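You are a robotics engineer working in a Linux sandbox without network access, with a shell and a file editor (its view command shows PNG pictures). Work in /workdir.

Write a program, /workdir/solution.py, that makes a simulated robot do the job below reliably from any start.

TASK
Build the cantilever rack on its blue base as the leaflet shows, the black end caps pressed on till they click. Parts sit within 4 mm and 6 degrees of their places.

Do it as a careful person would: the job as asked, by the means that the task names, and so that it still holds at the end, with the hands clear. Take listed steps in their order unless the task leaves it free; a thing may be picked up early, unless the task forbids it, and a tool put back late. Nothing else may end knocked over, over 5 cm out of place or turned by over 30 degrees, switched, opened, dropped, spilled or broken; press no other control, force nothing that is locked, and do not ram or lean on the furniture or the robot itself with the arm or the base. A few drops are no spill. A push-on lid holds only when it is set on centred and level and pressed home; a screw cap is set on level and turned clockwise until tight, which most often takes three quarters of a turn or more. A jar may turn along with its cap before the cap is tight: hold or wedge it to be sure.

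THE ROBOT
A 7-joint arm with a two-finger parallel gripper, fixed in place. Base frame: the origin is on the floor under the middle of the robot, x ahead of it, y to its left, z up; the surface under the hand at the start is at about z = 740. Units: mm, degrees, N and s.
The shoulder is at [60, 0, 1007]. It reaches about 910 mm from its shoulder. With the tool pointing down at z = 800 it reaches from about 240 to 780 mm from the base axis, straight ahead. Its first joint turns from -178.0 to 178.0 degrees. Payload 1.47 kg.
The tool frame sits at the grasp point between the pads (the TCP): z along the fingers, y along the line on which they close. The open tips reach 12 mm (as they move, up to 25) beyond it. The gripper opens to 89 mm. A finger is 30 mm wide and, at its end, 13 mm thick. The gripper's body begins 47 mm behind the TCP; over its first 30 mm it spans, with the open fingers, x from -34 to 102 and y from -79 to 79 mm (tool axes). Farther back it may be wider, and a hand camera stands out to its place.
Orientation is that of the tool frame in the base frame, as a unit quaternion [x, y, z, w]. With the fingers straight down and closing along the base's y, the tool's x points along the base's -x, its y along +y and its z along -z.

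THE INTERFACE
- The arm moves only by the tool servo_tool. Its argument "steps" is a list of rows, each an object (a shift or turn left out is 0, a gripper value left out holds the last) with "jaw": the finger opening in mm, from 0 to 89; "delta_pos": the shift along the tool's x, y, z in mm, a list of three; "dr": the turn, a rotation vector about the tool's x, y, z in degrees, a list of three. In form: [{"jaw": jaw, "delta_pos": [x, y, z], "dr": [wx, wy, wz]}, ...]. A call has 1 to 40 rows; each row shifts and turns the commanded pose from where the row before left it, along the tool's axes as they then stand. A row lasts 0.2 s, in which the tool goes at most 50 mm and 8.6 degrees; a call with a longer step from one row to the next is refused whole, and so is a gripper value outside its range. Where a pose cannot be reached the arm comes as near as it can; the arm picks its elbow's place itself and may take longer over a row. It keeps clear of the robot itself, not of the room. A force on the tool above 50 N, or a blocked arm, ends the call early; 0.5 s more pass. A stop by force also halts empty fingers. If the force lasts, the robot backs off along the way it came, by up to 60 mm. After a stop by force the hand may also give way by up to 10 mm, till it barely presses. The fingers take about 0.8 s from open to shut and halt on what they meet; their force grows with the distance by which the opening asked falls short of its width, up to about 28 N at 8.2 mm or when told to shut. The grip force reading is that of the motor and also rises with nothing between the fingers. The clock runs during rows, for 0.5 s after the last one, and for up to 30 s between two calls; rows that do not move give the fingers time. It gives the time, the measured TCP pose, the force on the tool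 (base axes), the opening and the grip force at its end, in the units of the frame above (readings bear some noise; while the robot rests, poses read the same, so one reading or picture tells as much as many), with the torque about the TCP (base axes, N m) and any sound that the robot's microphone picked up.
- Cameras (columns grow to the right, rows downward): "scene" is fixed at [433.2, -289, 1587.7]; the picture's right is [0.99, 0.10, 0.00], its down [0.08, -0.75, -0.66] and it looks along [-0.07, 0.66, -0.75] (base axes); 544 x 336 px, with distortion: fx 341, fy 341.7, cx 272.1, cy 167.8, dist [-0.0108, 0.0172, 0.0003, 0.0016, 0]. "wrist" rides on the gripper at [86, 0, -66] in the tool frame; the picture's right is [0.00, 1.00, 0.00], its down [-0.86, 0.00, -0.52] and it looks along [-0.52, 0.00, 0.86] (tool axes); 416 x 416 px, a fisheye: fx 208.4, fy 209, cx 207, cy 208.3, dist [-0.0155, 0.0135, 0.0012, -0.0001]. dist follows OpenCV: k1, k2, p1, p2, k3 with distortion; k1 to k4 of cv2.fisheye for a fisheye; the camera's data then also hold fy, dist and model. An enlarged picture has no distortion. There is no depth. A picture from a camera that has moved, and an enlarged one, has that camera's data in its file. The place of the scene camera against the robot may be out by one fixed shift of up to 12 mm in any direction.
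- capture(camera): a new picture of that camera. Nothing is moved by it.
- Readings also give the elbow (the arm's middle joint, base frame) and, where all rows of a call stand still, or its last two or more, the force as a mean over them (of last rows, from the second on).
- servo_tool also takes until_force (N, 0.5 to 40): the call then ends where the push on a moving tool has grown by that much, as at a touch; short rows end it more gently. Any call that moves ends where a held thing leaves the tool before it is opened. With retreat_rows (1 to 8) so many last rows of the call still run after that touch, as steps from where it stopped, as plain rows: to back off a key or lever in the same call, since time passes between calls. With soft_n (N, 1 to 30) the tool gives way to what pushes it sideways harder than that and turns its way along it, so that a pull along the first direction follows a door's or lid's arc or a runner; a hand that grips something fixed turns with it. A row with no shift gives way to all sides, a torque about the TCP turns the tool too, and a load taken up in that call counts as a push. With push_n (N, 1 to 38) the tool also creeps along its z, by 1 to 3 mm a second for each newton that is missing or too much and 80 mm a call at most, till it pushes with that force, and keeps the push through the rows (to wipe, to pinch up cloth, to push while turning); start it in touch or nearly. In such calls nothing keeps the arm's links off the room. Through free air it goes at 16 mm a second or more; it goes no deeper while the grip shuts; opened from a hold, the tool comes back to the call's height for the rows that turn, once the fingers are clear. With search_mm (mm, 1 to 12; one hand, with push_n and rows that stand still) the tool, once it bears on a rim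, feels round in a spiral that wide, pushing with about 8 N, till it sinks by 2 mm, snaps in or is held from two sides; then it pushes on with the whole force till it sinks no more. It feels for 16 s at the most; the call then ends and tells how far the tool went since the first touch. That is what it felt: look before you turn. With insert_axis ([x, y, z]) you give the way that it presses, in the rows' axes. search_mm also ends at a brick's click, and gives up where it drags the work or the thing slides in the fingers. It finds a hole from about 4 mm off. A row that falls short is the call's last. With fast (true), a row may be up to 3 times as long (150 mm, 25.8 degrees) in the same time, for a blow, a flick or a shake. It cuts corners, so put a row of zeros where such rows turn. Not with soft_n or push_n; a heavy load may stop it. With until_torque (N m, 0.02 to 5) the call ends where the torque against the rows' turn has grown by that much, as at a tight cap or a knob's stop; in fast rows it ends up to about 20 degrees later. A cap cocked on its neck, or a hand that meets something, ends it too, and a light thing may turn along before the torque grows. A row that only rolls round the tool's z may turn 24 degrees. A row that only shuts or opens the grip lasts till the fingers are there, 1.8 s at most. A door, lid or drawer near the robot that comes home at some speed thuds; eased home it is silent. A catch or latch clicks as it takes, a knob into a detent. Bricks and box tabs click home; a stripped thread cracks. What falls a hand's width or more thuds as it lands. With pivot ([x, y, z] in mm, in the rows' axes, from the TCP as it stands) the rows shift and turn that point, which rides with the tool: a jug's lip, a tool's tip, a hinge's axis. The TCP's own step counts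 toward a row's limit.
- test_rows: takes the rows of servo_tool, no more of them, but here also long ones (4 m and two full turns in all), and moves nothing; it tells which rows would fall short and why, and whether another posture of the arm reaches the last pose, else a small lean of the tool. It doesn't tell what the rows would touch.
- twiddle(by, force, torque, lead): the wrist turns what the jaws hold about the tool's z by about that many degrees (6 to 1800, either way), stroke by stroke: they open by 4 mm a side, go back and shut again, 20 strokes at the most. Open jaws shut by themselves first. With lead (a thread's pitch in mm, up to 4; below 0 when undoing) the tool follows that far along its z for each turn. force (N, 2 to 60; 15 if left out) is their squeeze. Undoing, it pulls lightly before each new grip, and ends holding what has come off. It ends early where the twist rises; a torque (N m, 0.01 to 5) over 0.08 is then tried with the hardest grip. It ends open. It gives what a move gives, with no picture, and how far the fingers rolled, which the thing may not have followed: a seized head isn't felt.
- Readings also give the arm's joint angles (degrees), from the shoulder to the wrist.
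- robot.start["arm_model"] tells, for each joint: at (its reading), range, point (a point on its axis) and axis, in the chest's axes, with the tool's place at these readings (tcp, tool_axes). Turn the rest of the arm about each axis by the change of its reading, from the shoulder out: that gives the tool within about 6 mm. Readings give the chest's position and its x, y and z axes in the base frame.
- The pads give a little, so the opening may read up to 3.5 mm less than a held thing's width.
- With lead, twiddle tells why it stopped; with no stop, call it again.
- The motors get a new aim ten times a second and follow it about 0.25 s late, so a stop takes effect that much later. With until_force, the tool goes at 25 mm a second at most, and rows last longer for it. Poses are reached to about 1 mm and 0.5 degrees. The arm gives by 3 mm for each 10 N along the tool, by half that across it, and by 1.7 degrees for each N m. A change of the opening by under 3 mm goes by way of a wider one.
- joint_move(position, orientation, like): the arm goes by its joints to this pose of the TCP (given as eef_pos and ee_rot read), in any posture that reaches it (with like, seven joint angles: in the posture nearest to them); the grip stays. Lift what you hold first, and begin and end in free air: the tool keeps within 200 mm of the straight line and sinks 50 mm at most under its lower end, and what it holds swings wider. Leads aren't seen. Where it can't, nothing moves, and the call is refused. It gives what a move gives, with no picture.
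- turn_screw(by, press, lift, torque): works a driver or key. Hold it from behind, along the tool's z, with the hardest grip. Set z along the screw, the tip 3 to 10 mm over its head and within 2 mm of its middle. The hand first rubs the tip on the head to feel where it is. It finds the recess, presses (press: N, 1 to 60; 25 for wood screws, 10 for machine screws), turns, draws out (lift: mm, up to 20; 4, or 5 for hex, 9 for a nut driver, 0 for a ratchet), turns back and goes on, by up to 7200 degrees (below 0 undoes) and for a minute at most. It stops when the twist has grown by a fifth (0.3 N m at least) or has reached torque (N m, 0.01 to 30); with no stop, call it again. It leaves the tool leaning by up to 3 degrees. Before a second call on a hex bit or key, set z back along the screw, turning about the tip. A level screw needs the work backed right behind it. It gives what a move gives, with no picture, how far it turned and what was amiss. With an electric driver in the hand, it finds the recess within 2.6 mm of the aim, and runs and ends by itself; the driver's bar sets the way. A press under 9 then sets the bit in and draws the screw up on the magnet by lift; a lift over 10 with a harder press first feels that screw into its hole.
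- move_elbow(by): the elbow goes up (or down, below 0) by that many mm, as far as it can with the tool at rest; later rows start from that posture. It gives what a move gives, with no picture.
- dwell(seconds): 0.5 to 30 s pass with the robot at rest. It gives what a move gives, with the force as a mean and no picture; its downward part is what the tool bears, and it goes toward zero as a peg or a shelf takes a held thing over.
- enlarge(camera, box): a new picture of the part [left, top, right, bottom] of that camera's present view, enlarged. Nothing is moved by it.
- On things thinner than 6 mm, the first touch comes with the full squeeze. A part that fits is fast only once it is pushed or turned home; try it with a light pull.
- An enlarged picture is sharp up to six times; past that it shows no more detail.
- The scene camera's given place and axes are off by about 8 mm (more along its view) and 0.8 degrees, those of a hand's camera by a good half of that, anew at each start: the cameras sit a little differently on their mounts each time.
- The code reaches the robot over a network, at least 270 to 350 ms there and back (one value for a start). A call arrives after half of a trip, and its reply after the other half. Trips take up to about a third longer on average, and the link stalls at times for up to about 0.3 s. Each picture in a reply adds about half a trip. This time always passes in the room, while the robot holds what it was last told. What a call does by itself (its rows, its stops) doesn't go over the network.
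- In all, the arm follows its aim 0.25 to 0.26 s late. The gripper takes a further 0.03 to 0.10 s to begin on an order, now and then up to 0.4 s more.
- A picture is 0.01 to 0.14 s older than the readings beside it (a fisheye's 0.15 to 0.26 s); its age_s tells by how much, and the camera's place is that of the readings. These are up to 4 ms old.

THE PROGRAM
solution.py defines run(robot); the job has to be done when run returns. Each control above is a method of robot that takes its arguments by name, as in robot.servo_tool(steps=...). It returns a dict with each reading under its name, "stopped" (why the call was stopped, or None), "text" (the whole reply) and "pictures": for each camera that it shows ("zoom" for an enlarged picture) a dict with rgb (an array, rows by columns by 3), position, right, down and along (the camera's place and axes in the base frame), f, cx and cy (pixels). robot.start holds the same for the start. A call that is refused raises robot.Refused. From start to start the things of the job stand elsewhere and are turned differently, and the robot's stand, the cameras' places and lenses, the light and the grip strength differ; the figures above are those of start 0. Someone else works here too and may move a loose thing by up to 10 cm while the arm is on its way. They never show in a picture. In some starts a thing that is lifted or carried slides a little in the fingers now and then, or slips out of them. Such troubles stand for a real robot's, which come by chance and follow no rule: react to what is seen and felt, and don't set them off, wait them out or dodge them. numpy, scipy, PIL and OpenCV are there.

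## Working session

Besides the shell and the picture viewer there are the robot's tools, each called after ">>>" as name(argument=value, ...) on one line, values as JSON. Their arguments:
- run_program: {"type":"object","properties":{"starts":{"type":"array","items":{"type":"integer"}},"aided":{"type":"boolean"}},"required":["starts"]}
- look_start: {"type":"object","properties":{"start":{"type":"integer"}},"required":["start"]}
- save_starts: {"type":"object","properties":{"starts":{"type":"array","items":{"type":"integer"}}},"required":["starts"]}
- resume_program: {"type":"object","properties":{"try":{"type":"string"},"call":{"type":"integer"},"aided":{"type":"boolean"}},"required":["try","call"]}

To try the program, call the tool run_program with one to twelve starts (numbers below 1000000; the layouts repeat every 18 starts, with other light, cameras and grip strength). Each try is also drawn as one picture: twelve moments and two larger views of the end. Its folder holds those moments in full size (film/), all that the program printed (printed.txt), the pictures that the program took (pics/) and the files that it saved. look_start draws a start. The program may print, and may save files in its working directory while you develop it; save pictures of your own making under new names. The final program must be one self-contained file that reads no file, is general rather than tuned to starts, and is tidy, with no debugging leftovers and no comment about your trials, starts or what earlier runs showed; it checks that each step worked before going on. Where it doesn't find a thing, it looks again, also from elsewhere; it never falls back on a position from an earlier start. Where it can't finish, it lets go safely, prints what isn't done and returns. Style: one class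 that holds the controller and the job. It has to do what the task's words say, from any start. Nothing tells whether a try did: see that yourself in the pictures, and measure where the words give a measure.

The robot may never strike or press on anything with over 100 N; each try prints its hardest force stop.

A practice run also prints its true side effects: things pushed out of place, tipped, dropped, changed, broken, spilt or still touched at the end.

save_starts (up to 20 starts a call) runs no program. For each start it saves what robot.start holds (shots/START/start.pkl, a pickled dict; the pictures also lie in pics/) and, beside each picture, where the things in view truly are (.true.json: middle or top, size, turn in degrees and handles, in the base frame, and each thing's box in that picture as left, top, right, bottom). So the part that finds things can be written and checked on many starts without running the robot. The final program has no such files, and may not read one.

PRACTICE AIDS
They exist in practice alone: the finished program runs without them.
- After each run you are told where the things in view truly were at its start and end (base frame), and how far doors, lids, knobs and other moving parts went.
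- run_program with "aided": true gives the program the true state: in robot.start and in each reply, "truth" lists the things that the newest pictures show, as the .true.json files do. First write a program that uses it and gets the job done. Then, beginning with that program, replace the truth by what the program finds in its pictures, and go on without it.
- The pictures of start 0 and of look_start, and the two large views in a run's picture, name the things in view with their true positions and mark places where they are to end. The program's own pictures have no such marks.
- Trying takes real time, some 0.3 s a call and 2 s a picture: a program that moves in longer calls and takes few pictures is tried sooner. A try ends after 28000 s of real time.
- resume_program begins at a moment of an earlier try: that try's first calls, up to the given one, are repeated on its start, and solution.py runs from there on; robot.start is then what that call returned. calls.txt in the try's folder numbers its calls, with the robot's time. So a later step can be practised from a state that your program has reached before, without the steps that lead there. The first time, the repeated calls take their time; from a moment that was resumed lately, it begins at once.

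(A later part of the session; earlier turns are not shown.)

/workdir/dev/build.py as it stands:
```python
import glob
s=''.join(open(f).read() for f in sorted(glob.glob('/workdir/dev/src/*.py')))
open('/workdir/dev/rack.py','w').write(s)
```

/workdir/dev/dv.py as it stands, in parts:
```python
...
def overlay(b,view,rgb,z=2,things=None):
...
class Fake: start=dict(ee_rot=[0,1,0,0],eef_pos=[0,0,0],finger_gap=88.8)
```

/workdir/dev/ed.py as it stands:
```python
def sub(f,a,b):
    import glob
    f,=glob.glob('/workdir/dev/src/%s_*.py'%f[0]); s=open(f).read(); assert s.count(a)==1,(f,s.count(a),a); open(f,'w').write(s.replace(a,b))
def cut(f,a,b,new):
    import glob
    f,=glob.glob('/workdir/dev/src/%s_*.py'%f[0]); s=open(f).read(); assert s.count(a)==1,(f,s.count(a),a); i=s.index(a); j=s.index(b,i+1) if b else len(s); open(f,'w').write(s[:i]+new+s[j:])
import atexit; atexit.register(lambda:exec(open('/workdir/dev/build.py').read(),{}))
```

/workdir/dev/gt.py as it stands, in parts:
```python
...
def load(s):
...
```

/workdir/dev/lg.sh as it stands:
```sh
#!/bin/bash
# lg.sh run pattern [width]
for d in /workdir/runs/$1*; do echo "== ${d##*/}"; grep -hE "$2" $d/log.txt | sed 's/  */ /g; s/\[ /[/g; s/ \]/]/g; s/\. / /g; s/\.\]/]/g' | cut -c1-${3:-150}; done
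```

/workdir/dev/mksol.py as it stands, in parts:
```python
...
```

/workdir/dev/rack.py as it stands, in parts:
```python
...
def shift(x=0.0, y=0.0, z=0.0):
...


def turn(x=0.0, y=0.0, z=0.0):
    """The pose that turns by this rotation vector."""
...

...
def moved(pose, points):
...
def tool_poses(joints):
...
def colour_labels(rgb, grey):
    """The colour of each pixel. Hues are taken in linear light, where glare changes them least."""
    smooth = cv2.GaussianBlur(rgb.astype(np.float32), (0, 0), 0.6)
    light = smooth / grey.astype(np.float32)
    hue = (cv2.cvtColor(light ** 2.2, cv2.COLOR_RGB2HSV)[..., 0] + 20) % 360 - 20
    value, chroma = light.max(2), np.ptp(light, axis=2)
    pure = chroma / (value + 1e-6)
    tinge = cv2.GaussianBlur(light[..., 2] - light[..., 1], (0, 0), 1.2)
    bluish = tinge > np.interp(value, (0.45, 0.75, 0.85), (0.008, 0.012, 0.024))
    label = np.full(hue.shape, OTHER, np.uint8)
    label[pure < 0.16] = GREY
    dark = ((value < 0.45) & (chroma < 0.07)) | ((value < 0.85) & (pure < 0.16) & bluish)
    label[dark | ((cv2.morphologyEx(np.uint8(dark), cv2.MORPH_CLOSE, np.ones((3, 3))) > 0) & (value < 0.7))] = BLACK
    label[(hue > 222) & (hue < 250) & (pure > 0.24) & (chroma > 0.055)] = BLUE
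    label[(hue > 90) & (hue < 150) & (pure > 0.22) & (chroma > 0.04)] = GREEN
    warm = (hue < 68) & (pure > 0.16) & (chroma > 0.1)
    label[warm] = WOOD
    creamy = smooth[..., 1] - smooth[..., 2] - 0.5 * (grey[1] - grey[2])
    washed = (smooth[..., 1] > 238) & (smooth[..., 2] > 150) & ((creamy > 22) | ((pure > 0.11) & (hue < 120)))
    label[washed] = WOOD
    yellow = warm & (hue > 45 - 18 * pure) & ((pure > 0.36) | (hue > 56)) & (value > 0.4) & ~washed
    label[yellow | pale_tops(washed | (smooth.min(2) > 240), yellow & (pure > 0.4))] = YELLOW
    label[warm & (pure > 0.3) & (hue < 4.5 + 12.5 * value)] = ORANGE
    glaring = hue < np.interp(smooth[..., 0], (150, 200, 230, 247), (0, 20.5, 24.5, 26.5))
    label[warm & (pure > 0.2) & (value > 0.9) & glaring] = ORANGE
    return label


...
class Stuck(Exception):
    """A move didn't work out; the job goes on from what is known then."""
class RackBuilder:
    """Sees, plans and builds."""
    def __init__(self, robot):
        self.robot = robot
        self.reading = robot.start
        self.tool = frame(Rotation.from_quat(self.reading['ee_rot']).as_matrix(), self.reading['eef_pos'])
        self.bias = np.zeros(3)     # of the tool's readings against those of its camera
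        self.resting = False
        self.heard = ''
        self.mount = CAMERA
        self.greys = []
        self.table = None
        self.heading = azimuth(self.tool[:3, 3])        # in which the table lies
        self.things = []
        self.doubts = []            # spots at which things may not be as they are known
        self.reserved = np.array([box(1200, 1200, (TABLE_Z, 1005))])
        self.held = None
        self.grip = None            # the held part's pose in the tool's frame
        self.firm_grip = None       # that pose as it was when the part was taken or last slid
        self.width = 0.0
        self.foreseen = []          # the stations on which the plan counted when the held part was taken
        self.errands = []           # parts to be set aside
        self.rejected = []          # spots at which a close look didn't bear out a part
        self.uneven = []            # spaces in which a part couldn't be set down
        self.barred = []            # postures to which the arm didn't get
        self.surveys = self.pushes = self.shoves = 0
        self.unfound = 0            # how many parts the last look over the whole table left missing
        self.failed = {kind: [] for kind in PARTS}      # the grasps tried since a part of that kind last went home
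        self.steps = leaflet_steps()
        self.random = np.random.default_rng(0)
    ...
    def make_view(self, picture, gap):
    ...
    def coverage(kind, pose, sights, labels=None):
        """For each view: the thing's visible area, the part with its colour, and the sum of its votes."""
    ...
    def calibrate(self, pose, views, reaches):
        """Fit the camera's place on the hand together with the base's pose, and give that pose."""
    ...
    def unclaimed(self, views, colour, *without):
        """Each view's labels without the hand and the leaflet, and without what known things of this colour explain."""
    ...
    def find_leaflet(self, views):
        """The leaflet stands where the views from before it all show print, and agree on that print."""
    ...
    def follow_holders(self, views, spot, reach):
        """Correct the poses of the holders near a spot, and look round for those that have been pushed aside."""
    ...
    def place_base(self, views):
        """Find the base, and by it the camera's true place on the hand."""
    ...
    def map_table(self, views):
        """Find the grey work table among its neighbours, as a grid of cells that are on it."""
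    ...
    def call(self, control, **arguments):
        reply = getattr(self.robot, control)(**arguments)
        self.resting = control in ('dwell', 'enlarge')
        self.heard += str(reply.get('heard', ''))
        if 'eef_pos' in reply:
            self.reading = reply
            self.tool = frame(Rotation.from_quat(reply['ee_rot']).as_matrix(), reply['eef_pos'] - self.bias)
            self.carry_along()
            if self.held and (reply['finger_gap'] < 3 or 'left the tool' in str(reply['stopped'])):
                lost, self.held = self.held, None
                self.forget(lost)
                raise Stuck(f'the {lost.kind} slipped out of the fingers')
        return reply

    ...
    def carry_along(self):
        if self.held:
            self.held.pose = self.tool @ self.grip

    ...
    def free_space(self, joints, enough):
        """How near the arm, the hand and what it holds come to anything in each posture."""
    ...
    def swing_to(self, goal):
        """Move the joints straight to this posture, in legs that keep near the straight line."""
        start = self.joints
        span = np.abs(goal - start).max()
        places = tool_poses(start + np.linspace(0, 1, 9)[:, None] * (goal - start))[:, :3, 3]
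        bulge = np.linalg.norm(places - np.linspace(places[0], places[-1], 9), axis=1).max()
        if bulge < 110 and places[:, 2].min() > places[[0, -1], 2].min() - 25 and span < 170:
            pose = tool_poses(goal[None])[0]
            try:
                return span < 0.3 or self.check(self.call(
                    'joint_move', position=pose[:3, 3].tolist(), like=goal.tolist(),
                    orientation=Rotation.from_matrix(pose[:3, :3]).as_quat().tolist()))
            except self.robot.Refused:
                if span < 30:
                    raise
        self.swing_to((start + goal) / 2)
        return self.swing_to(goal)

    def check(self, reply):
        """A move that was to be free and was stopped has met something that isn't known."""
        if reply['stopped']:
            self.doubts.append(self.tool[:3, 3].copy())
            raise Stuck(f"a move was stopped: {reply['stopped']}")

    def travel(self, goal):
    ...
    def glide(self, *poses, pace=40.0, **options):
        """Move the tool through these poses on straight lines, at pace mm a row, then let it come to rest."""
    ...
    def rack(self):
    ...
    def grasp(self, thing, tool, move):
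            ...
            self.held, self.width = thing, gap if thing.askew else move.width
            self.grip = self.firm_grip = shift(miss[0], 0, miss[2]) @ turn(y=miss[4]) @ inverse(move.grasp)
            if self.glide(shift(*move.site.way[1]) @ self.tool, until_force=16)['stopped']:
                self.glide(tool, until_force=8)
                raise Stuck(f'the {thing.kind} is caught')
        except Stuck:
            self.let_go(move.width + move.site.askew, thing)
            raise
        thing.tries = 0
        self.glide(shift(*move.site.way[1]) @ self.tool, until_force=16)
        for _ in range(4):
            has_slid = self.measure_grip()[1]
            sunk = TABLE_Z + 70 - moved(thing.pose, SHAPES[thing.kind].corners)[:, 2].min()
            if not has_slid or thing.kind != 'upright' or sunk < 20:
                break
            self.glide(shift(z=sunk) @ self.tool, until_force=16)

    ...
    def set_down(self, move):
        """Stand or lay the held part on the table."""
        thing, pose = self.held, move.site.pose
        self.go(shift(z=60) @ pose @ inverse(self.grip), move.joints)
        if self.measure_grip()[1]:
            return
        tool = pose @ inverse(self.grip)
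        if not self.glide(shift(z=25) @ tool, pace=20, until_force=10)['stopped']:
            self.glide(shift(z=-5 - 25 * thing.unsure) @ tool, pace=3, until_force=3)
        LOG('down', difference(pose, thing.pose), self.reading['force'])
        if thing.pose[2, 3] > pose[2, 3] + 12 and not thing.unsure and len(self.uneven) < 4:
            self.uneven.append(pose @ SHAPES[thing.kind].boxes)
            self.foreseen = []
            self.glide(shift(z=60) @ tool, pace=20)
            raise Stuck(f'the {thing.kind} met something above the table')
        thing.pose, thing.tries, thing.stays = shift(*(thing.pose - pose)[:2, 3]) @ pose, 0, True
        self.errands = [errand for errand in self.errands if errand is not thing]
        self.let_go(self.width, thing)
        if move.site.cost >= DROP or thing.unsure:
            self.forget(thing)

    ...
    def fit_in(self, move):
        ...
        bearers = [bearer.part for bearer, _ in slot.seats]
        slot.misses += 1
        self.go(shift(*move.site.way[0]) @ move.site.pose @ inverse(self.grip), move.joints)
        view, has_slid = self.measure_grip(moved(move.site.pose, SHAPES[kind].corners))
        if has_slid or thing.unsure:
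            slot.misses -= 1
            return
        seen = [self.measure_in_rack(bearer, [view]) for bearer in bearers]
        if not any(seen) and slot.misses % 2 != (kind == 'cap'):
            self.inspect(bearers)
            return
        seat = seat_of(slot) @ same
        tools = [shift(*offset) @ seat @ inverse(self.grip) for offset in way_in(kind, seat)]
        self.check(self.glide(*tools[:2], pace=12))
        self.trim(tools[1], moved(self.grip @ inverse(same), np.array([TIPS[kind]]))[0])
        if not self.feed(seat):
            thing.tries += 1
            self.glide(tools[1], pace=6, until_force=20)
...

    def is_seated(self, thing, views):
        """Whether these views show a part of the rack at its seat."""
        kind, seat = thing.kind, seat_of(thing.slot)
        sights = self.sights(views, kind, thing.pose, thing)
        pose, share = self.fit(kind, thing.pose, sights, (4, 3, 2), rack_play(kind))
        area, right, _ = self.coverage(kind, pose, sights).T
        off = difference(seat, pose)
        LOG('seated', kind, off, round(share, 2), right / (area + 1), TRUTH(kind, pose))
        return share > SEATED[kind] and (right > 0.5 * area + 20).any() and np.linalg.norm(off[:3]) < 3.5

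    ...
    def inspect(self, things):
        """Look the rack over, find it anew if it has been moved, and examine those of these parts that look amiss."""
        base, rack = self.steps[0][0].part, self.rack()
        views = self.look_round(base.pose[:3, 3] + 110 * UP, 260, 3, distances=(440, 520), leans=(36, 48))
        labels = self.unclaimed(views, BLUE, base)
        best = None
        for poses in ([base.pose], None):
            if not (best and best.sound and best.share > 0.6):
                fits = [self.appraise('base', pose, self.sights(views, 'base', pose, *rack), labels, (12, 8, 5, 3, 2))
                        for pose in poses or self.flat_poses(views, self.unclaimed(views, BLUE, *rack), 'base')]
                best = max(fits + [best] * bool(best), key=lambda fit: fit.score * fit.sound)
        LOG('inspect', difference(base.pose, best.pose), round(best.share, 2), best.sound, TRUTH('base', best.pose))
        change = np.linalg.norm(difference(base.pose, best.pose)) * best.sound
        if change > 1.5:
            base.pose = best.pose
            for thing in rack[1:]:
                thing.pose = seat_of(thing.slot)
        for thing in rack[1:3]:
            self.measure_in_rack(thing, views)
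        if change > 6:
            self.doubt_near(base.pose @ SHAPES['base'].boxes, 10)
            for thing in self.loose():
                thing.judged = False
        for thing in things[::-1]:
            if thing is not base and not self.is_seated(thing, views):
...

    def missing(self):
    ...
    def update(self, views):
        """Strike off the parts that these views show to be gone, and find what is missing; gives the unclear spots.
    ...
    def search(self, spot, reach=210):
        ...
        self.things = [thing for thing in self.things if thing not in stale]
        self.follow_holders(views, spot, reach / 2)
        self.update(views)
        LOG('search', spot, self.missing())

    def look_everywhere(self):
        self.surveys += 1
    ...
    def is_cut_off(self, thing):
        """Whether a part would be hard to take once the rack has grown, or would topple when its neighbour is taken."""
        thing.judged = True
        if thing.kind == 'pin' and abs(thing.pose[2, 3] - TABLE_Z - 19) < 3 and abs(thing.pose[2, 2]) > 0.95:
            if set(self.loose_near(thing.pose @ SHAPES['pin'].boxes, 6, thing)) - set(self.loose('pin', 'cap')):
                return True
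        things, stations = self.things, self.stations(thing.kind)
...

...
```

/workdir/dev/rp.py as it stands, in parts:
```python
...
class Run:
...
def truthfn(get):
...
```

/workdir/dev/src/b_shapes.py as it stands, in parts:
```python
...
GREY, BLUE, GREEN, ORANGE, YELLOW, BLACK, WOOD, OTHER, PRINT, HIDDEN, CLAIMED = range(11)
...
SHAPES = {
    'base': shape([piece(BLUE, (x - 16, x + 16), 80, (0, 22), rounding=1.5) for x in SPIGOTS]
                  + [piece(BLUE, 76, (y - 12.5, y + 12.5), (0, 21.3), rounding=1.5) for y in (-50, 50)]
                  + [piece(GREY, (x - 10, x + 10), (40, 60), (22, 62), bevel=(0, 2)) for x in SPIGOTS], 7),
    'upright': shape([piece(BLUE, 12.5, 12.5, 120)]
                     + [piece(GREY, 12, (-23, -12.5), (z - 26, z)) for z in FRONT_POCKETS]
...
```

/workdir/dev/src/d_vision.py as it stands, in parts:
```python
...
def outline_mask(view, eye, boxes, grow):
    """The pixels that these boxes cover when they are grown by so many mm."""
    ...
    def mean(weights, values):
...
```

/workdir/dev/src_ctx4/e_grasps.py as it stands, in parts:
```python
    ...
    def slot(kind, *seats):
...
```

```bash
cd /workdir/dev; export OMP_NUM_THREADS=1 OPENBLAS_NUM_THREADS=1; cat > /tmp/q7.py <<'EOF'
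import sys; sys.path.insert(0,'/workdir/dev')
from rp import *
r=Run('043_start618'); b=RackBuilder(Fake())
V=[b.make_view(p,p['gap']) for p in r.P]
b.heading=45; b.map_table(V[:3])
pose=b.calibrate(shift(337,274,740)@turn(z=-42),V[3:],(6,4,3,2))
for k,(p,v) in enumerate(zip(r.P,V)):
    if k<3 or k>26: continue
    eye=v.tool@b.mount; pts=moved(pose,np.array([[x,y,z] for x,y,z in SHAPES['base'].inside[:60]])); pts[:,2]=756
    m=outline_mask(v,eye,pose@SHAPES['base'].boxes[:4]@np.diag([.8,.8,.8,1]),0)&~outline_mask(v,eye,v.hand,2)
    if m.sum()<500: continue
    px=p['rgb'][m].astype(float); g=b.greys[k+1]; light=px/g
    hue=(cv2.cvtColor(np.float32(light[None]**2.2),cv2.COLOR_RGB2HSV)[0,:,0]+20)%360-20; pure=np.ptp(light,axis=1)/light.max(1)
    bad=v.label[m]!=BLUE
    print(k,g,m.sum(),round(bad.mean(),2),np.bincount(v.label[m],minlength=8),'bad rgb',np.median(px[bad],0),'hue',np.percentile(hue[bad],[10,50,90]).round(),'pure',np.percentile(pure[bad],[10,50,90]).round(2))
print(BLUE,GREEN,ORANGE,YELLOW,BLACK,WOOD,GREY,OTHER)
pal=np.zeros((12,3),np.uint8)
for c,v in ((BLUE,(0,0,255)),(GREEN,(0,200,0)),(ORANGE,(255,120,0)),(YELLOW,(255,255,0)),(BLACK,(0,0,0)),(WOOD,(150,100,60)),(GREY,(180,180,180)),(OTHER,(255,0,255))): pal[c]=v
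ims=[]
for k in (12,15,19): ims.append(np.vstack([cv2.resize(r.P[k]['rgb'],(480,480)),cv2.resize(pal[V[k].label],(480,480),interpolation=0)]))
cv2.imwrite('/tmp/m.png',np.hstack(ims)[...,::-1])
EOF
python3 /tmp/q7.py; grep -n "VOTES" -B1 -A6 src/b_shapes.py src/d_vision.py | head -50
```

```text
6 [253. 250. 226.] 7075 0.29 [ 372 5055    0    0    0    0    0 1648] bad rgb [188. 224. 255.] hue [218. 220. 234.] pure [0.11 0.34 0.37]
7 [254. 253. 225.] 4987 0.75 [ 148 1242    0    0    0  138    0 3459] bad rgb [164. 225. 255.] hue [208. 214. 222.] pure [0.26 0.43 0.52]
8 [253. 250. 223.] 5018 0.53 [   1 2360    0    0    0  111    0 2546] bad rgb [131. 198. 255.] hue [218. 220. 222.] pure [0.45 0.54 0.61]
9 [253. 250. 224.] 3458 0.11 [ 225 3092    0    0    0   62    0   79] bad rgb [253. 254. 254.] hue [228. 235. 255.] pure [0.07 0.11 0.22]
10 [254. 254. 230.] 2345 0.49 [  53 1187    0    0    0  162    0  943] bad rgb [162. 223. 255.] hue [208. 214. 240.] pure [nan nan nan]
11 [254. 251. 225.] 1442 0.64 [ 88 525   0   0   0 102   0 727] bad rgb [182. 216. 255.] hue [215. 219. 240.] pure [0.08 0.35 0.46]
15 [254. 251. 225.] 3608 0.51 [ 263 1784    0    0    0  108    0 1453] bad rgb [174. 216. 255.] hue [217. 220. 235.] pure [0.11 0.39 0.44]
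16 [244. 239. 214.] 3832 0.19 [  96 3087    0    0    0   84   26  539] bad rgb [136. 196. 254.] hue [218. 221. 259.] pure [0.12 0.52 0.57]
17 [254. 250. 223.] 4027 0.58 [ 165 1688    0   63    0    6   86 2019] bad rgb [122. 194. 255.] hue [219. 221. 230.] pure [0.2  0.57 0.61]
18 [255. 254. 227.] 7188 0.83 [ 199 1204    0   60    0    0   33 5692] bad rgb [148. 219. 255.] hue [212. 214. 219.] pure [0.35 0.48 0.54]
19 [253. 250. 223.] 9771 0.64 [ 537 3503    0    0    0   76    0 5655] bad rgb [158. 212. 255.] hue [213. 219. 234.] pure [0.15 0.45 0.59]
20 [254. 254. 231.] 11607 0.82 [ 519 2064    0    0    0  167    0 8857] bad rgb [183. 232. 255.] hue [209. 214. 220.] pure [0.18 0.34 0.45]
24 [254. 249. 222.] 3313 0.67 [ 112 1089    0   29    0    4   70 2009] bad rgb [125. 201. 255.] hue [216. 217. 221.] pure [0.23 0.56 0.62]
25 [237. 232. 208.] 5659 0.05 [ 121 5363    0    0    0   73   14   88] bad rgb [195.  172.5 165.5] hue [  1. 242. 304.] pure [0.08 0.13 0.21]
26 [254. 254. 227.] 6024 0.63 [ 240 2222    0    0    0   30    0 3532] bad rgb [169. 214. 255.] hue [217. 221. 222.] pure [0.3  0.41 0.52]
1 2 3 4 5 6 0 7
src/d_vision.py-98-
src/d_vision.py:99:VOTES = np.array([votes_for(colour) for colour in range(PRINT + 1)])
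src/d_vision.py:100:TABLE_VOTES = np.array([1, 0.5, 1, 1, 0, -1, 0, -1.5, 0, 0, 0])
src/d_vision.py-101-TAPS = np.arange(-10, 11)
src/d_vision.py-102-LAGS = TAPS[:, None] - TAPS[4:-4]
src/d_vision.py-103-SLOPE = (LAGS * np.exp(-LAGS ** 2 / 4.5) / 4.3).astype(np.float32)
src/d_vision.py-104-STEP = (-np.sign(LAGS) * (np.abs(LAGS) <= 4) / 4).astype(np.float32)
src/d_vision.py-105-
src/d_vision.py-106-
--
src/d_vision.py-181-    painted = colour != GREY
src/d_vision.py:182:    return np.array([painted, painted & (seen[on] == colour), VOTES[colour, seen[on]]]) @ area[on]
src/d_vision.py-183-
src/d_vision.py-184-
src/d_vision.py-185-def edge_maps(view):
src/d_vision.py-186-    """How clearly a picture shows a level edge at each pixel, and how clearly an upright one."""
src/d_vision.py-187-    light, maps = np.log(view.tone + 0.02), []
src/d_vision.py-188-    for axis, way in enumerate((1, -1)):/tmp/q7.py:13: RuntimeWarning: invalid value encountered in divide
  hue=(cv2.cvtColor(np.float32(light[None]**2.2),cv2.COLOR_RGB2HSV)[0,:,0]+20)%360-20; pure=np.ptp(light,axis=1)/light.max(1)
```

View /tmp/m.png

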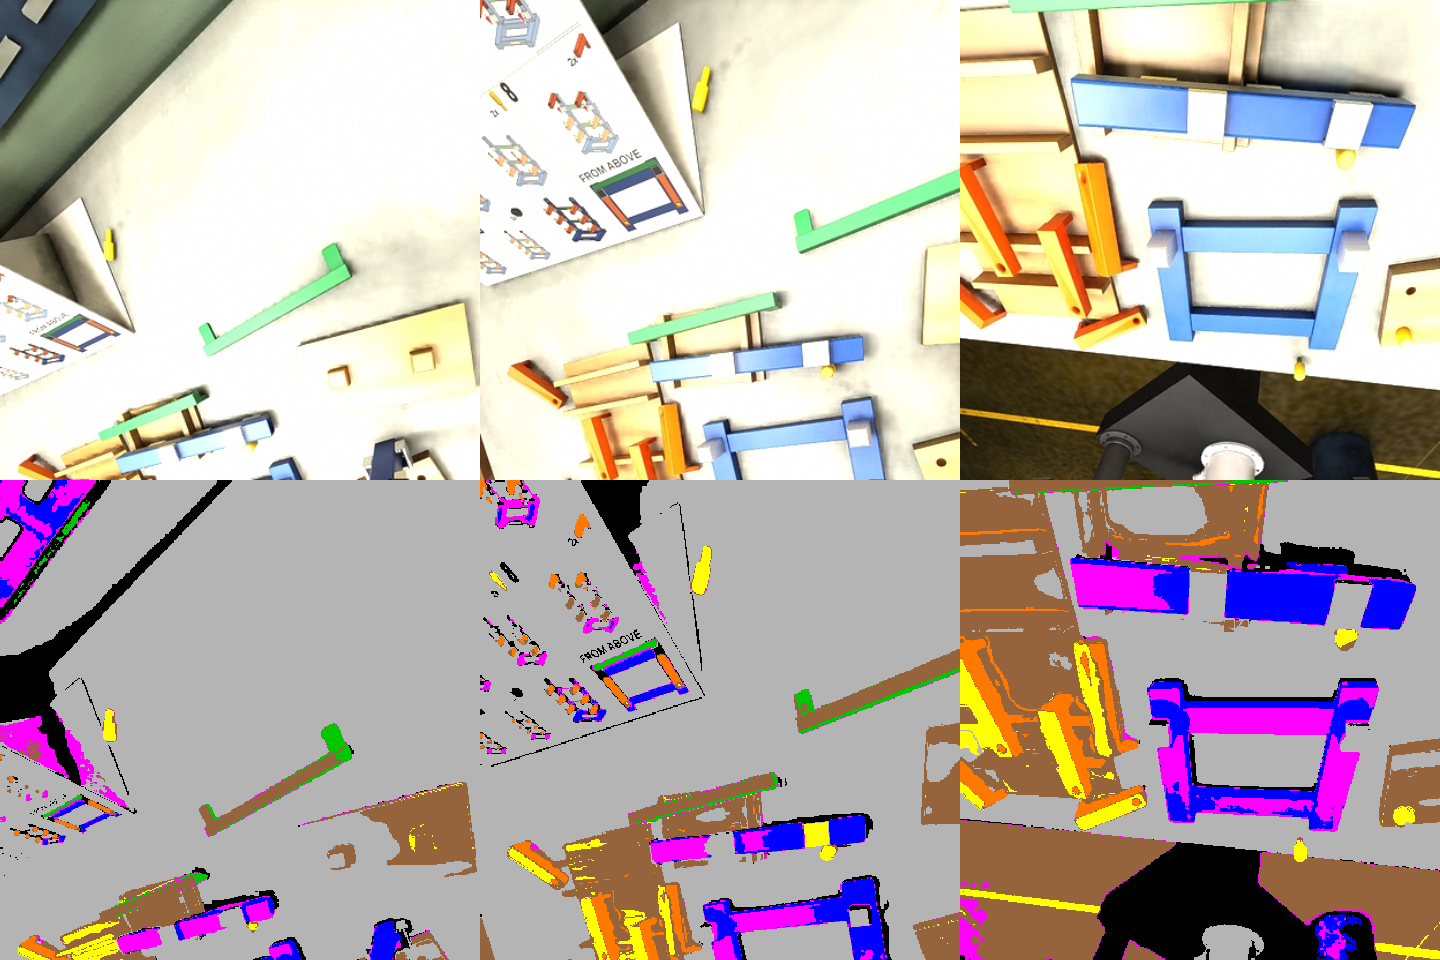

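```bash
cd /workdir/dev; export OMP_NUM_THREADS=1 OPENBLAS_NUM_THREADS=1; cat > /tmp/q8.py <<'EOF'
import sys; sys.path.insert(0,'/workdir/dev')
from rp import *
import matplotlib
EOF
python3 /tmp/q8.py 2>&1 | tail -1
cat > /tmp/q8.py <<'EOF'
import sys; sys.path.insert(0,'/workdir/dev')
from rp import *
r=Run('043_start618'); b=RackBuilder(Fake())
V=[b.make_view(p,p['gap']) for p in r.P]
b.heading=45; b.map_table(V[:3])
pose=b.calibrate(shift(337,274,740)@turn(z=-42),V[3:],(6,4,3,2))
T={}
for l in r.L:
    for x in l.get('truth') or []: T[(x['name'],tuple(np.round(x['centre'])))]=x
# scatter of G against B for pixels with clipped red near each kind's middles
im=np.full((512,1536,3),255,np.uint8); col={'arm':(0,100,255),'pin':(0,170,170),'wood':(120,60,0)}
W=[np.array(w,float) for w in ((90,470,748),(140,560,748),(600,290,752),(620,230,752),(450,150,758),(250,560,748))]
for k,(p,v) in enumerate(zip(r.P,V)):
    if k<3: continue
    eye=v.tool@b.mount
    for j,(kind,pts) in enumerate((('arm',[np.array(c,float)+(0,0,5) for (n,c) in T if n.endswith('arm')]),('pin',[np.array(c,float) for (n,c) in T if n.endswith('pin')]),('wood',W))):
        for q in pts:
            m=outline_mask(v,eye,(shift(*q)@box(*(3*[12 if kind=='wood' else 3])))[None],0)&~outline_mask(v,eye,v.hand,2)
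            px=p['rgb'][m]; px=px[px[:,0]>248]
            for a in px[::2]: im[511-2*int(a[1]),512*j+2*int(a[2])]=col[kind]
for g in range(0,256,25): im[511-2*g,::3]=128
for j in range(3):
    for g in range(0,256,25): im[::3,512*j+2*g]=128
cv2.imwrite('/tmp/m.png',im[:330])
EOF
python3 /tmp/q8.py
```

```text
ModuleNotFoundError: No module named 'matplotlib'
```

View /tmp/m.png

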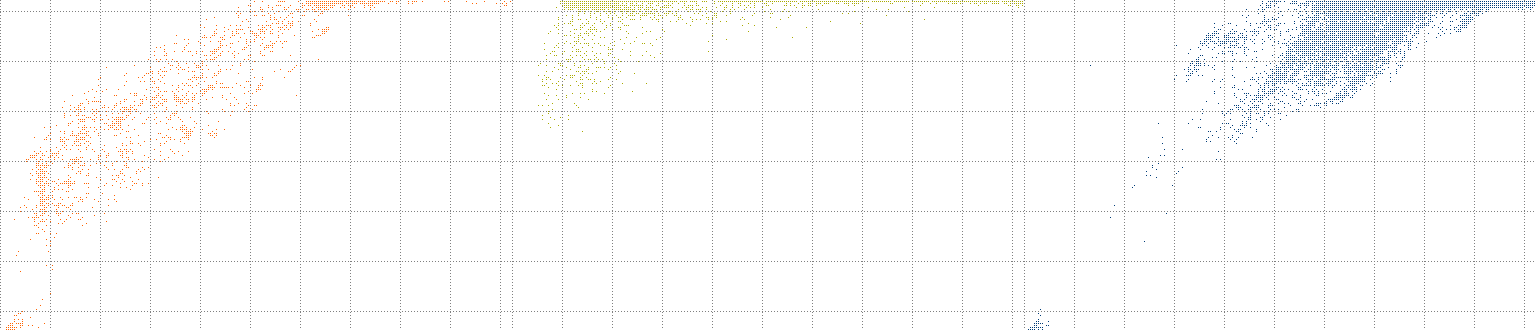

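```bash
cd /workdir/dev; export OMP_NUM_THREADS=1 OPENBLAS_NUM_THREADS=1; cp -r src /tmp/src_before; cat > /tmp/e.py <<'EOF'
from ed import *
sub('d','''    label[(hue > 222) & (hue < 250) & (pure > 0.24) & (chroma > 0.055)] = BLUE
    label[(hue > 90) & (hue < 150) & (pure > 0.22) & (chroma > 0.04)] = GREEN
''','''    red, green, blue = np.moveaxis(smooth, 2, 0)
    label[(hue > np.where(blue > 248, 203, 222)) & (hue < 250) & (pure > 0.24) & (chroma > 0.055)] = BLUE
    label[(hue > 90) & (hue < np.where(green > 245, 175, 150)) & (pure > 0.22) & (chroma > 0.04)] = GREEN
''')
sub('d','''    creamy = smooth[..., 1] - smooth[..., 2] - 0.5 * (grey[1] - grey[2])
    washed = (smooth[..., 1] > 238) & (smooth[..., 2] > 150) & ((creamy > 22) | ((pure > 0.11) & (hue < 120)))
''','''    creamy = green - blue - 0.5 * (grey[1] - grey[2])
    washed = (green > 238) & (blue > 150) & (red > 215) & ((creamy > 22) | ((pure > 0.11) & (hue < 120)))
''')
sub('d','''    glaring = hue < np.interp(smooth[..., 0], (150, 200, 230, 247), (0, 20.5, 24.5, 26.5))
    label[warm & (pure > 0.2) & (value > 0.9) & glaring] = ORANGE
''','''    glaring = hue < np.interp(red, (150, 200, 230, 247), (0, 20.5, 24.5, 26.5))
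    label[warm & (pure > 0.2) & (value > 0.9) & glaring] = ORANGE
    if grey[0] > 243:
        label[(red > 248) & (green < np.minimum(182 + 0.55 * blue, 246)) & (green > blue + 105)] = ORANGE
''')
sub('h','''        self.heard += str(reply.get('heard', ''))
''','''        self.heard += str(reply.get('heard', ''))
        self.shaken |= 'leant on' in reply['text']
''')
sub('h','''        """Move the joints straight to this posture, in legs that keep near the straight line."""
        start = self.joints
        span = np.abs(goal - start).max()
        places = tool_poses(start + np.linspace(0, 1, 9)[:, None] * (goal - start))[:, :3, 3]
        bulge = np.linalg.norm(places - np.linspace(places[0], places[-1], 9), axis=1).max()
        if bulge < 110 and places[:, 2].min() > places[[0, -1], 2].min() - 25 and span < 170:
''','''        """Move the joints straight to this posture, in legs near the straight line; short ones close to things."""
        start = self.joints
        span = np.abs(goal - start).max()
        joints = start + np.linspace(0, 1, 13)[:, None] * (goal - start)
        places = tool_poses(joints)[:, :3, 3]
        bulge = np.linalg.norm(places - np.linspace(places[0], places[-1], 13), axis=1).max()
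        short = span < 65 or (span < 170 and self.free_space(joints[2:-2], 75).min() >= 75)
        if short and bulge < 110 and places[:, 2].min() > places[[0, -1], 2].min() - 25:
''')
sub('h','''        """A move that was to be free and was stopped has met something that isn't known."""
        if reply['stopped']:
            self.doubts.append(self.tool[:3, 3].copy())
            raise Stuck(f"a move was stopped: {reply['stopped']}")
''','''        """A move that was to be free, and was stopped or leant on something, has met what isn't known."""
        if reply['stopped'] or 'leant on' in reply['text']:
            self.shaken = True
            self.doubts.append(self.tool[:3, 3].copy())
            raise Stuck('the arm met something on its way')
''')
sub('f','''        self.reserved = np.array''','''        self.shaken = False         # whether the rack may have been moved
        self.vetted = False         # whether the rack has been looked over since a part was last taken
        self.reserved = np.array''')
sub('f','''        self.rejected = []''','''        self.parked = []            # spots at which parts have been set down
        self.rejected = []''')
sub('j','''        thing.tries = 0
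        self.glide(''','''        thing.tries, self.vetted = 0, False
        self.glide(''')
sub('j','''        if not any(seen) and slot.misses % 2 != (kind == 'cap'):
''','''        if not any(seen) and not self.vetted and (kind != 'cap' or slot.misses > 1):
''')
sub('j','''        self.errands = [errand for errand in self.errands if errand is not thing]
''','''        self.errands = [errand for errand in self.errands if errand is not thing]
        self.parked.append(thing.pose[:3, 3])
''')
sub('k','''        thing.judged = True
''','''        thing.judged = True
        if sum(np.linalg.norm(spot - thing.pose[:3, 3]) < 30 for spot in self.parked) > 1:
            return False
''')
sub('k','''        labels = self.unclaimed(views, BLUE, base)
        best = None
''','''        labels = self.unclaimed(views, BLUE, base)
        best, self.shaken, self.vetted = None, False, True
''')
sub('k','''        self.follow_holders(views, spot, reach / 2)
        self.update(views)
''','''        self.follow_holders(views, spot, reach / 2)
        if self.is_astray(self.steps[0][0].part, views):
            self.inspect(self.rack())
        self.update(views)
''')
sub('k','''    def is_seated(self''','''    def is_astray(self, base, views):
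        """Whether these views show the spot of the base well, but not its outline there."""
        sights = self.sights(views, 'base', base.pose, base)
        well = self.coverage('base', base.pose, sights)[:, 0] > 0.06 * SHAPES['base'].area.sum()
        return well.sum() > 1 and self.fit('base', base.pose, sights, (3, 2), FLAT)[1] < 0.2

    def is_seated(self''')
sub('k','''        if self.held:
            wanted''','''        if self.shaken:
            self.inspect(self.rack())
        elif self.held:
            wanted''')
EOF
PYTHONPATH=. python3 /tmp/e.py
cat > /tmp/q9.py <<'EOF'
import sys; sys.path.insert(0,'/workdir/dev')
from rp import *
r=Run('043_start618'); b=RackBuilder(Fake())
V=[b.make_view(p,p['gap']) for p in r.P]
b.heading=45; b.map_table(V[:3]); W=V[3:30]
print([l.pose[:3,3].round() for l in b.find_leaflet(V[:30])])
base=b.place_base(W); print(base and base.pose[:3,3])
base.pose=b.calibrate(base.pose,W,(6,4,3,2,2)); base.slot,b.steps[0][0].part=b.steps[0][0],base
b.map_table(V[:30]); un=b.update(W); T=[x for l in r.L for x in (l.get('truth') or [])]; tf=truthfn(lambda:T)
for t in b.things: print(t.kind,t.pose[:3,3].round(),tf(t.kind,t.pose))
print(b.missing(),un)
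un=b.update(V[30:]); print(b.missing(),un)
for t in b.things[-4:]: print(t.kind,t.pose[:3,3].round(),tf(t.kind,t.pose))
pal=np.zeros((12,3),np.uint8)
for c,v in ((BLUE,(0,0,255)),(GREEN,(0,200,0)),(ORANGE,(255,120,0)),(YELLOW,(255,255,0)),(BLACK,(0,0,0)),(WOOD,(150,100,60)),(GREY,(180,180,180)),(OTHER,(255,0,255))): pal[c]=v
ims=[]
for k in (21,15,19): ims.append(np.vstack([cv2.resize(overlay(b,V[k],r.P[k]['rgb'],1.5),(480,480)),cv2.resize(pal[V[k].label],(480,480),interpolation=0)]))
cv2.imwrite('/tmp/m.png',np.hstack(ims)[...,::-1])
EOF
time python3 /tmp/q9.py
```

```text
[array([385., 717., 745.])]
[336.87 273.81 740.18]
leaflet [385. 717. 745.] 
base [337. 274. 740.] T[-0.1  0.8  0.1] tilt 0/0
arm holder [197. 502. 740.] 
upright holder [627. 221. 740.] 
upright [427. 393. 779.] T[ 0.5  0.4 -0.8] tilt 81/81
upright [541. 163. 858.] T[ 0.6 -0.3 -2. ] tilt 0/0
tie [637. 372. 747.] T[0.2 0.6 0.2] tilt 90/90
tie [425. 477. 762.] T[0.3 0.2 0.1] tilt 0/0
arm [ 32. 514. 751.] T[0.4 1.1 0.7] tilt 16/16
arm [267. 423. 753.] T[0.3 0.  0. ] tilt 32/32
arm [182. 510. 773.] T[-0.   1.3  0.2] tilt 8/2
arm [172. 680. 750.] T[0.  0.9 0.3] tilt 16/16
arm [154. 352. 750.] T[ 0.4  0.5 -0.8] tilt 16/16
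pin [311. 144. 759.] T[0.4 0.6 0. ] tilt 1/0
pin [703.  78. 759.] T[ 0.2  0.6 -0. ] tilt 0/0
pin [433. 124. 766.] T[0.8 0.9 0.6] tilt 1/0
pin [628. 612. 748.] T[0.7 0.4 1.4] tilt 89/90
pin [548. -27. 759.] T[ 0.9  0.4 -0.1] tilt 1/0
pin [468. 317. 760.] T[0.6 0.1 0.5] tilt 4/4
cap [672.  22. 750.] 
cap [630.  56. 750.] 
tie holder [400. 456. 740.] 
['arm'] [('arm', array([198., 420., 774.])), ('arm', array([174., 396., 774.])), ('arm', array([228., 456., 767.])), ('arm', array([234., 426., 795.])), ('pin', array([186., 414., 795.])), ('pin', array([162., 498., 795.])), ('arm', array([234., 426., 806.])), ('arm', array([ 408.,  258., 1016.])), ('arm', array([354., 102., 996.])), ('arm', array([ 366.,   66., 1016.])), ('arm', array([342., 132., 976.]))]
[] []
cap [672.  22. 750.] 
cap [630.  56. 750.] 
tie holder [400. 456. 740.] 
arm [205. 427. 773.] T[ 1.6  1.6 -1.1] tilt 2/0
real	0m35.580s
user	0m34.794s
sys	0m1.156s
```

View /tmp/m.png

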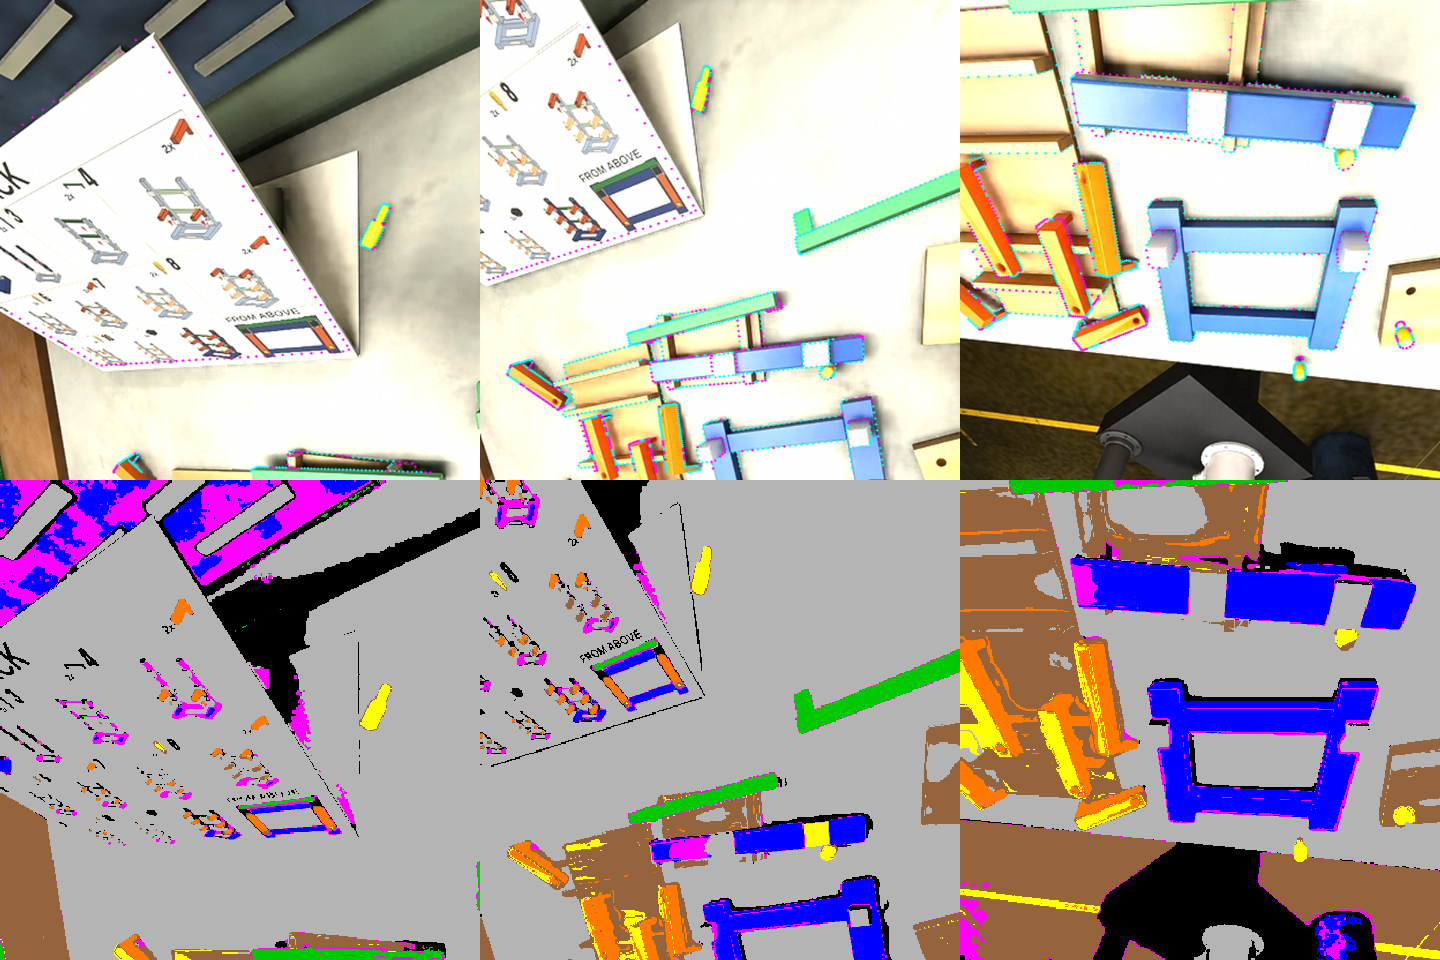

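```bash
cd /workdir/dev; export OMP_NUM_THREADS=1 OPENBLAS_NUM_THREADS=1; cat > /tmp/e.py <<'EOF'
from ed import *
sub('d','''        label[(red > 248) & (green < np.minimum(182 + 0.55 * blue, 246)) & (green > blue + 105)] = ORANGE
''','''        burnt = (red > 248) & (green > blue + 105)
        label[burnt & (green < np.interp(blue, (20, 50, 75, 100), (190, 212, 232, 246)))] = ORANGE
''')
EOF
PYTHONPATH=. python3 /tmp/e.py
cat > /tmp/q10.py <<'EOF'
import sys; sys.path.insert(0,'/workdir/dev')
from rp import *
out=[]
for d in sorted(glob.glob('/workdir/runs/*/snap')):
    f=sorted(glob.glob(d+'/*.pkl'))
    if not f or int(d.split('/')[-2][:3])<26: continue
    try: g=np.array(pickle.load(open(f[-1],'rb'))['greys'])
    except Exception as e: continue
    out.append((np.percentile(g[:,0],[50,90,99]).round(),(g[:,0]>243).mean().round(2),d.split('/')[-2]))
for x in sorted(out,key=lambda x:-x[0][1])[:8]: print(*x)
EOF
python3 /tmp/q10.py;  python3 /tmp/q9.py | head -32 | cut -c1-100 | tail -22
```

```text
[221. 244. 254.] 0.11 037_start301
[209. 236. 251.] 0.03 038_start301
[211. 231. 249.] 0.03 026_start183
[213. 230. 248.] 0.02 037_start551
[198. 218. 237.] 0.0 028_start207
[193. 209. 221.] 0.0 038_start602
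[192. 207. 231.] 0.0 028_start211
[184. 205. 223.] 0.0 027_start189
tie [637. 372. 747.] T[0.2 0.6 0.2] tilt 90/90
tie [425. 477. 762.] T[0.3 0.2 0.1] tilt 0/0
arm [ 32. 514. 751.] T[0.4 1.1 0.7] tilt 16/16
arm [267. 423. 753.] T[0.3 0.  0. ] tilt 32/32
arm [183. 510. 770.] T[ 0.6  1.3 -2.5] tilt 5/2
arm [172. 680. 750.] T[0.  0.9 0.3] tilt 16/16
arm [154. 352. 750.] T[ 0.4  0.5 -0.8] tilt 16/16
pin [311. 144. 759.] T[ 0.4  0.6 -0. ] tilt 1/0
pin [703.  78. 759.] T[0.2 0.6 0. ] tilt 0/0
pin [628. 612. 748.] T[0.7 0.4 1.4] tilt 89/90
pin [433. 124. 766.] T[0.8 0.9 1. ] tilt 1/0
pin [548. -27. 759.] T[ 0.9  0.4 -0.1] tilt 1/0
pin [468. 317. 760.] T[0.6 0.1 0.5] tilt 4/4
cap [672.  22. 750.] 
cap [630.  56. 750.] 
tie holder [400. 456. 740.] 
['arm'] [('arm', array([198., 420., 774.])), ('arm', array([174., 396., 774.])), ('arm', array([228.
[] [('arm', array([186., 414., 774.]))]
cap [672.  22. 750.] 
cap [630.  56. 750.] 
tie holder [400. 456. 740.] 
arm [205. 427. 773.] T[ 1.6  1.7 -1.3] tilt 3/0
```

```bash
cd /workdir/dev; export OMP_NUM_THREADS=1 OPENBLAS_NUM_THREADS=1; python3 t62.py 037_start301 026_start183 037_start551 043_start612 2>&1 | tail -5; grep -n "stopped" t_plan.py dv.py t6.py | head -5; for r in 043_start61[234569] 043_start62; do ./lg.sh $r "STUCK|ODD.*(leant|thud|reach)|REFUSED|UNSEAT|examine|shoved|pushed" 110; done
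```

```text
026_start183 grey [215. 227.] missing [] 0 [] pin [0.83 0.78] err 1.4 holder [0.81 0.93]
037_start301 grey [216. 231.] missing [] 0 [] pin [0.85 0.69] err 1.2 holder [0.84 0.88]
037_start551 grey [216. 228.] missing [] 0 [] pin [0.79 0.75] err 0.7 holder [0.78 0.82]
043_start612 grey [173. 192.] missing [] 0 [] pin [0.81 0.82] err 1.5 holder [0.78 0.97]
== 043_start612
134 384s REFUSED 134 joint_move it found no way there; nothing moved [74 -13 0 142 -65 25 -93]
608 1093s examine arm [-0.1 0.3 -0.8 0.7 -0.8 0.2] 0.83 True T[0.1 0.7 0.2] tilt 2/1
== 043_start613
292 632s REFUSED 292 joint_move it found no way there; nothing moved [65 35 0 67 -15 82 108]
445 839s examine pin [0.4 0.2 0.2 -0.3 0.5 6.6] 0.59 True T[0.2 -0.3 0.3] tilt 1/1
659 1198s REFUSED 659 joint_move it found no way there; nothing moved [8 -6 -0 153 81 96 122]
== 043_start614
178 453s STUCK the fingers met something on their way to the arm
901 1480s examine pin [0.2 0.3 -0.2 -0.5 0.1 -21.5] 0.59 False T[0.4 0.5 -0.4] tilt 0/1
== 043_start615
384 702s examine pin [-0.6 0.4 -0.1 -0.2 1.1 10.9] 0.64 True T[-1.4 -0.7 0.8] tilt 1/1
== 043_start616
244 536s STUCK the fingers shut at 0 mm on the tie
263 575s pushed [21.4 -18.1 -1.6] [1.2 -1.1 -0.4] None
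283 612s pushed [-27.3 14.6 -0.2] [0 -0.2 -0.3] None
303 647s pushed [29.7 -9.7 -0.7] [-0.2 -0.1 -0.2] None
325 685s pushed [30.6 -6.6 -0.2] [-0.3 0.3 0.4] None
445 884s pushed [-30.9 -0.4 -5.2] [1.7 0.1 3.6] None
465 928s pushed [26.1 -14.9 -0] [-0.4 0.4 -0.3] None
487 976s pushed [-31 -4.4 -6] [1 0.5 2.3] None
507 1015s pushed [23.5 -19.3 0.3] [0.4 -1 1.4] None
528 1053s pushed [22 -19.9 -1.7] [-0.6 0 0] None
559 1114s pushed [29 -5.7 0.2] [-1 0.4 -0.2] None
590 1190s pushed [-28.7 -4.3 -6.6] [0.7 -0.4 0.2] None
955 1743s REFUSED 955 joint_move it found no way there; nothing moved [8 -2 -0 147 81 96 124]
1027 1831s examine pin [0.4 -0.3 0.5 -0 -0.3 9.9] 0.66 True T[-0 0.5 0.3] tilt 1/1
== 043_start619
533 919s ODD {'heard': 'thud'}
533 919s STUCK the pin slipped out of the fingers
== 043_start620
148 400s shoved [-2.9 -13.8 2.9] [-2.1 15.5 0.1]
163 441s shoved [-0.9 -6 1.4] [0.8 14.6 -2.4]
725 1279s ODD {'heard': 'thud'}
725 1279s STUCK the arm slipped out of the fingers
== 043_start621
== 043_start622
== 043_start623
363 627s REFUSED 363 joint_move it found no way there; nothing moved [-12 -56 -0 152 -0 83 168]
639 989s STUCK the arm slipped out of the fingers
```

```bash
cd /workdir/dev; python3 mkfinal.py /tmp/final.py; python3 mksol.py 2500
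```

```text
unused local sweep score
unused local sweep score
2576 lines
```

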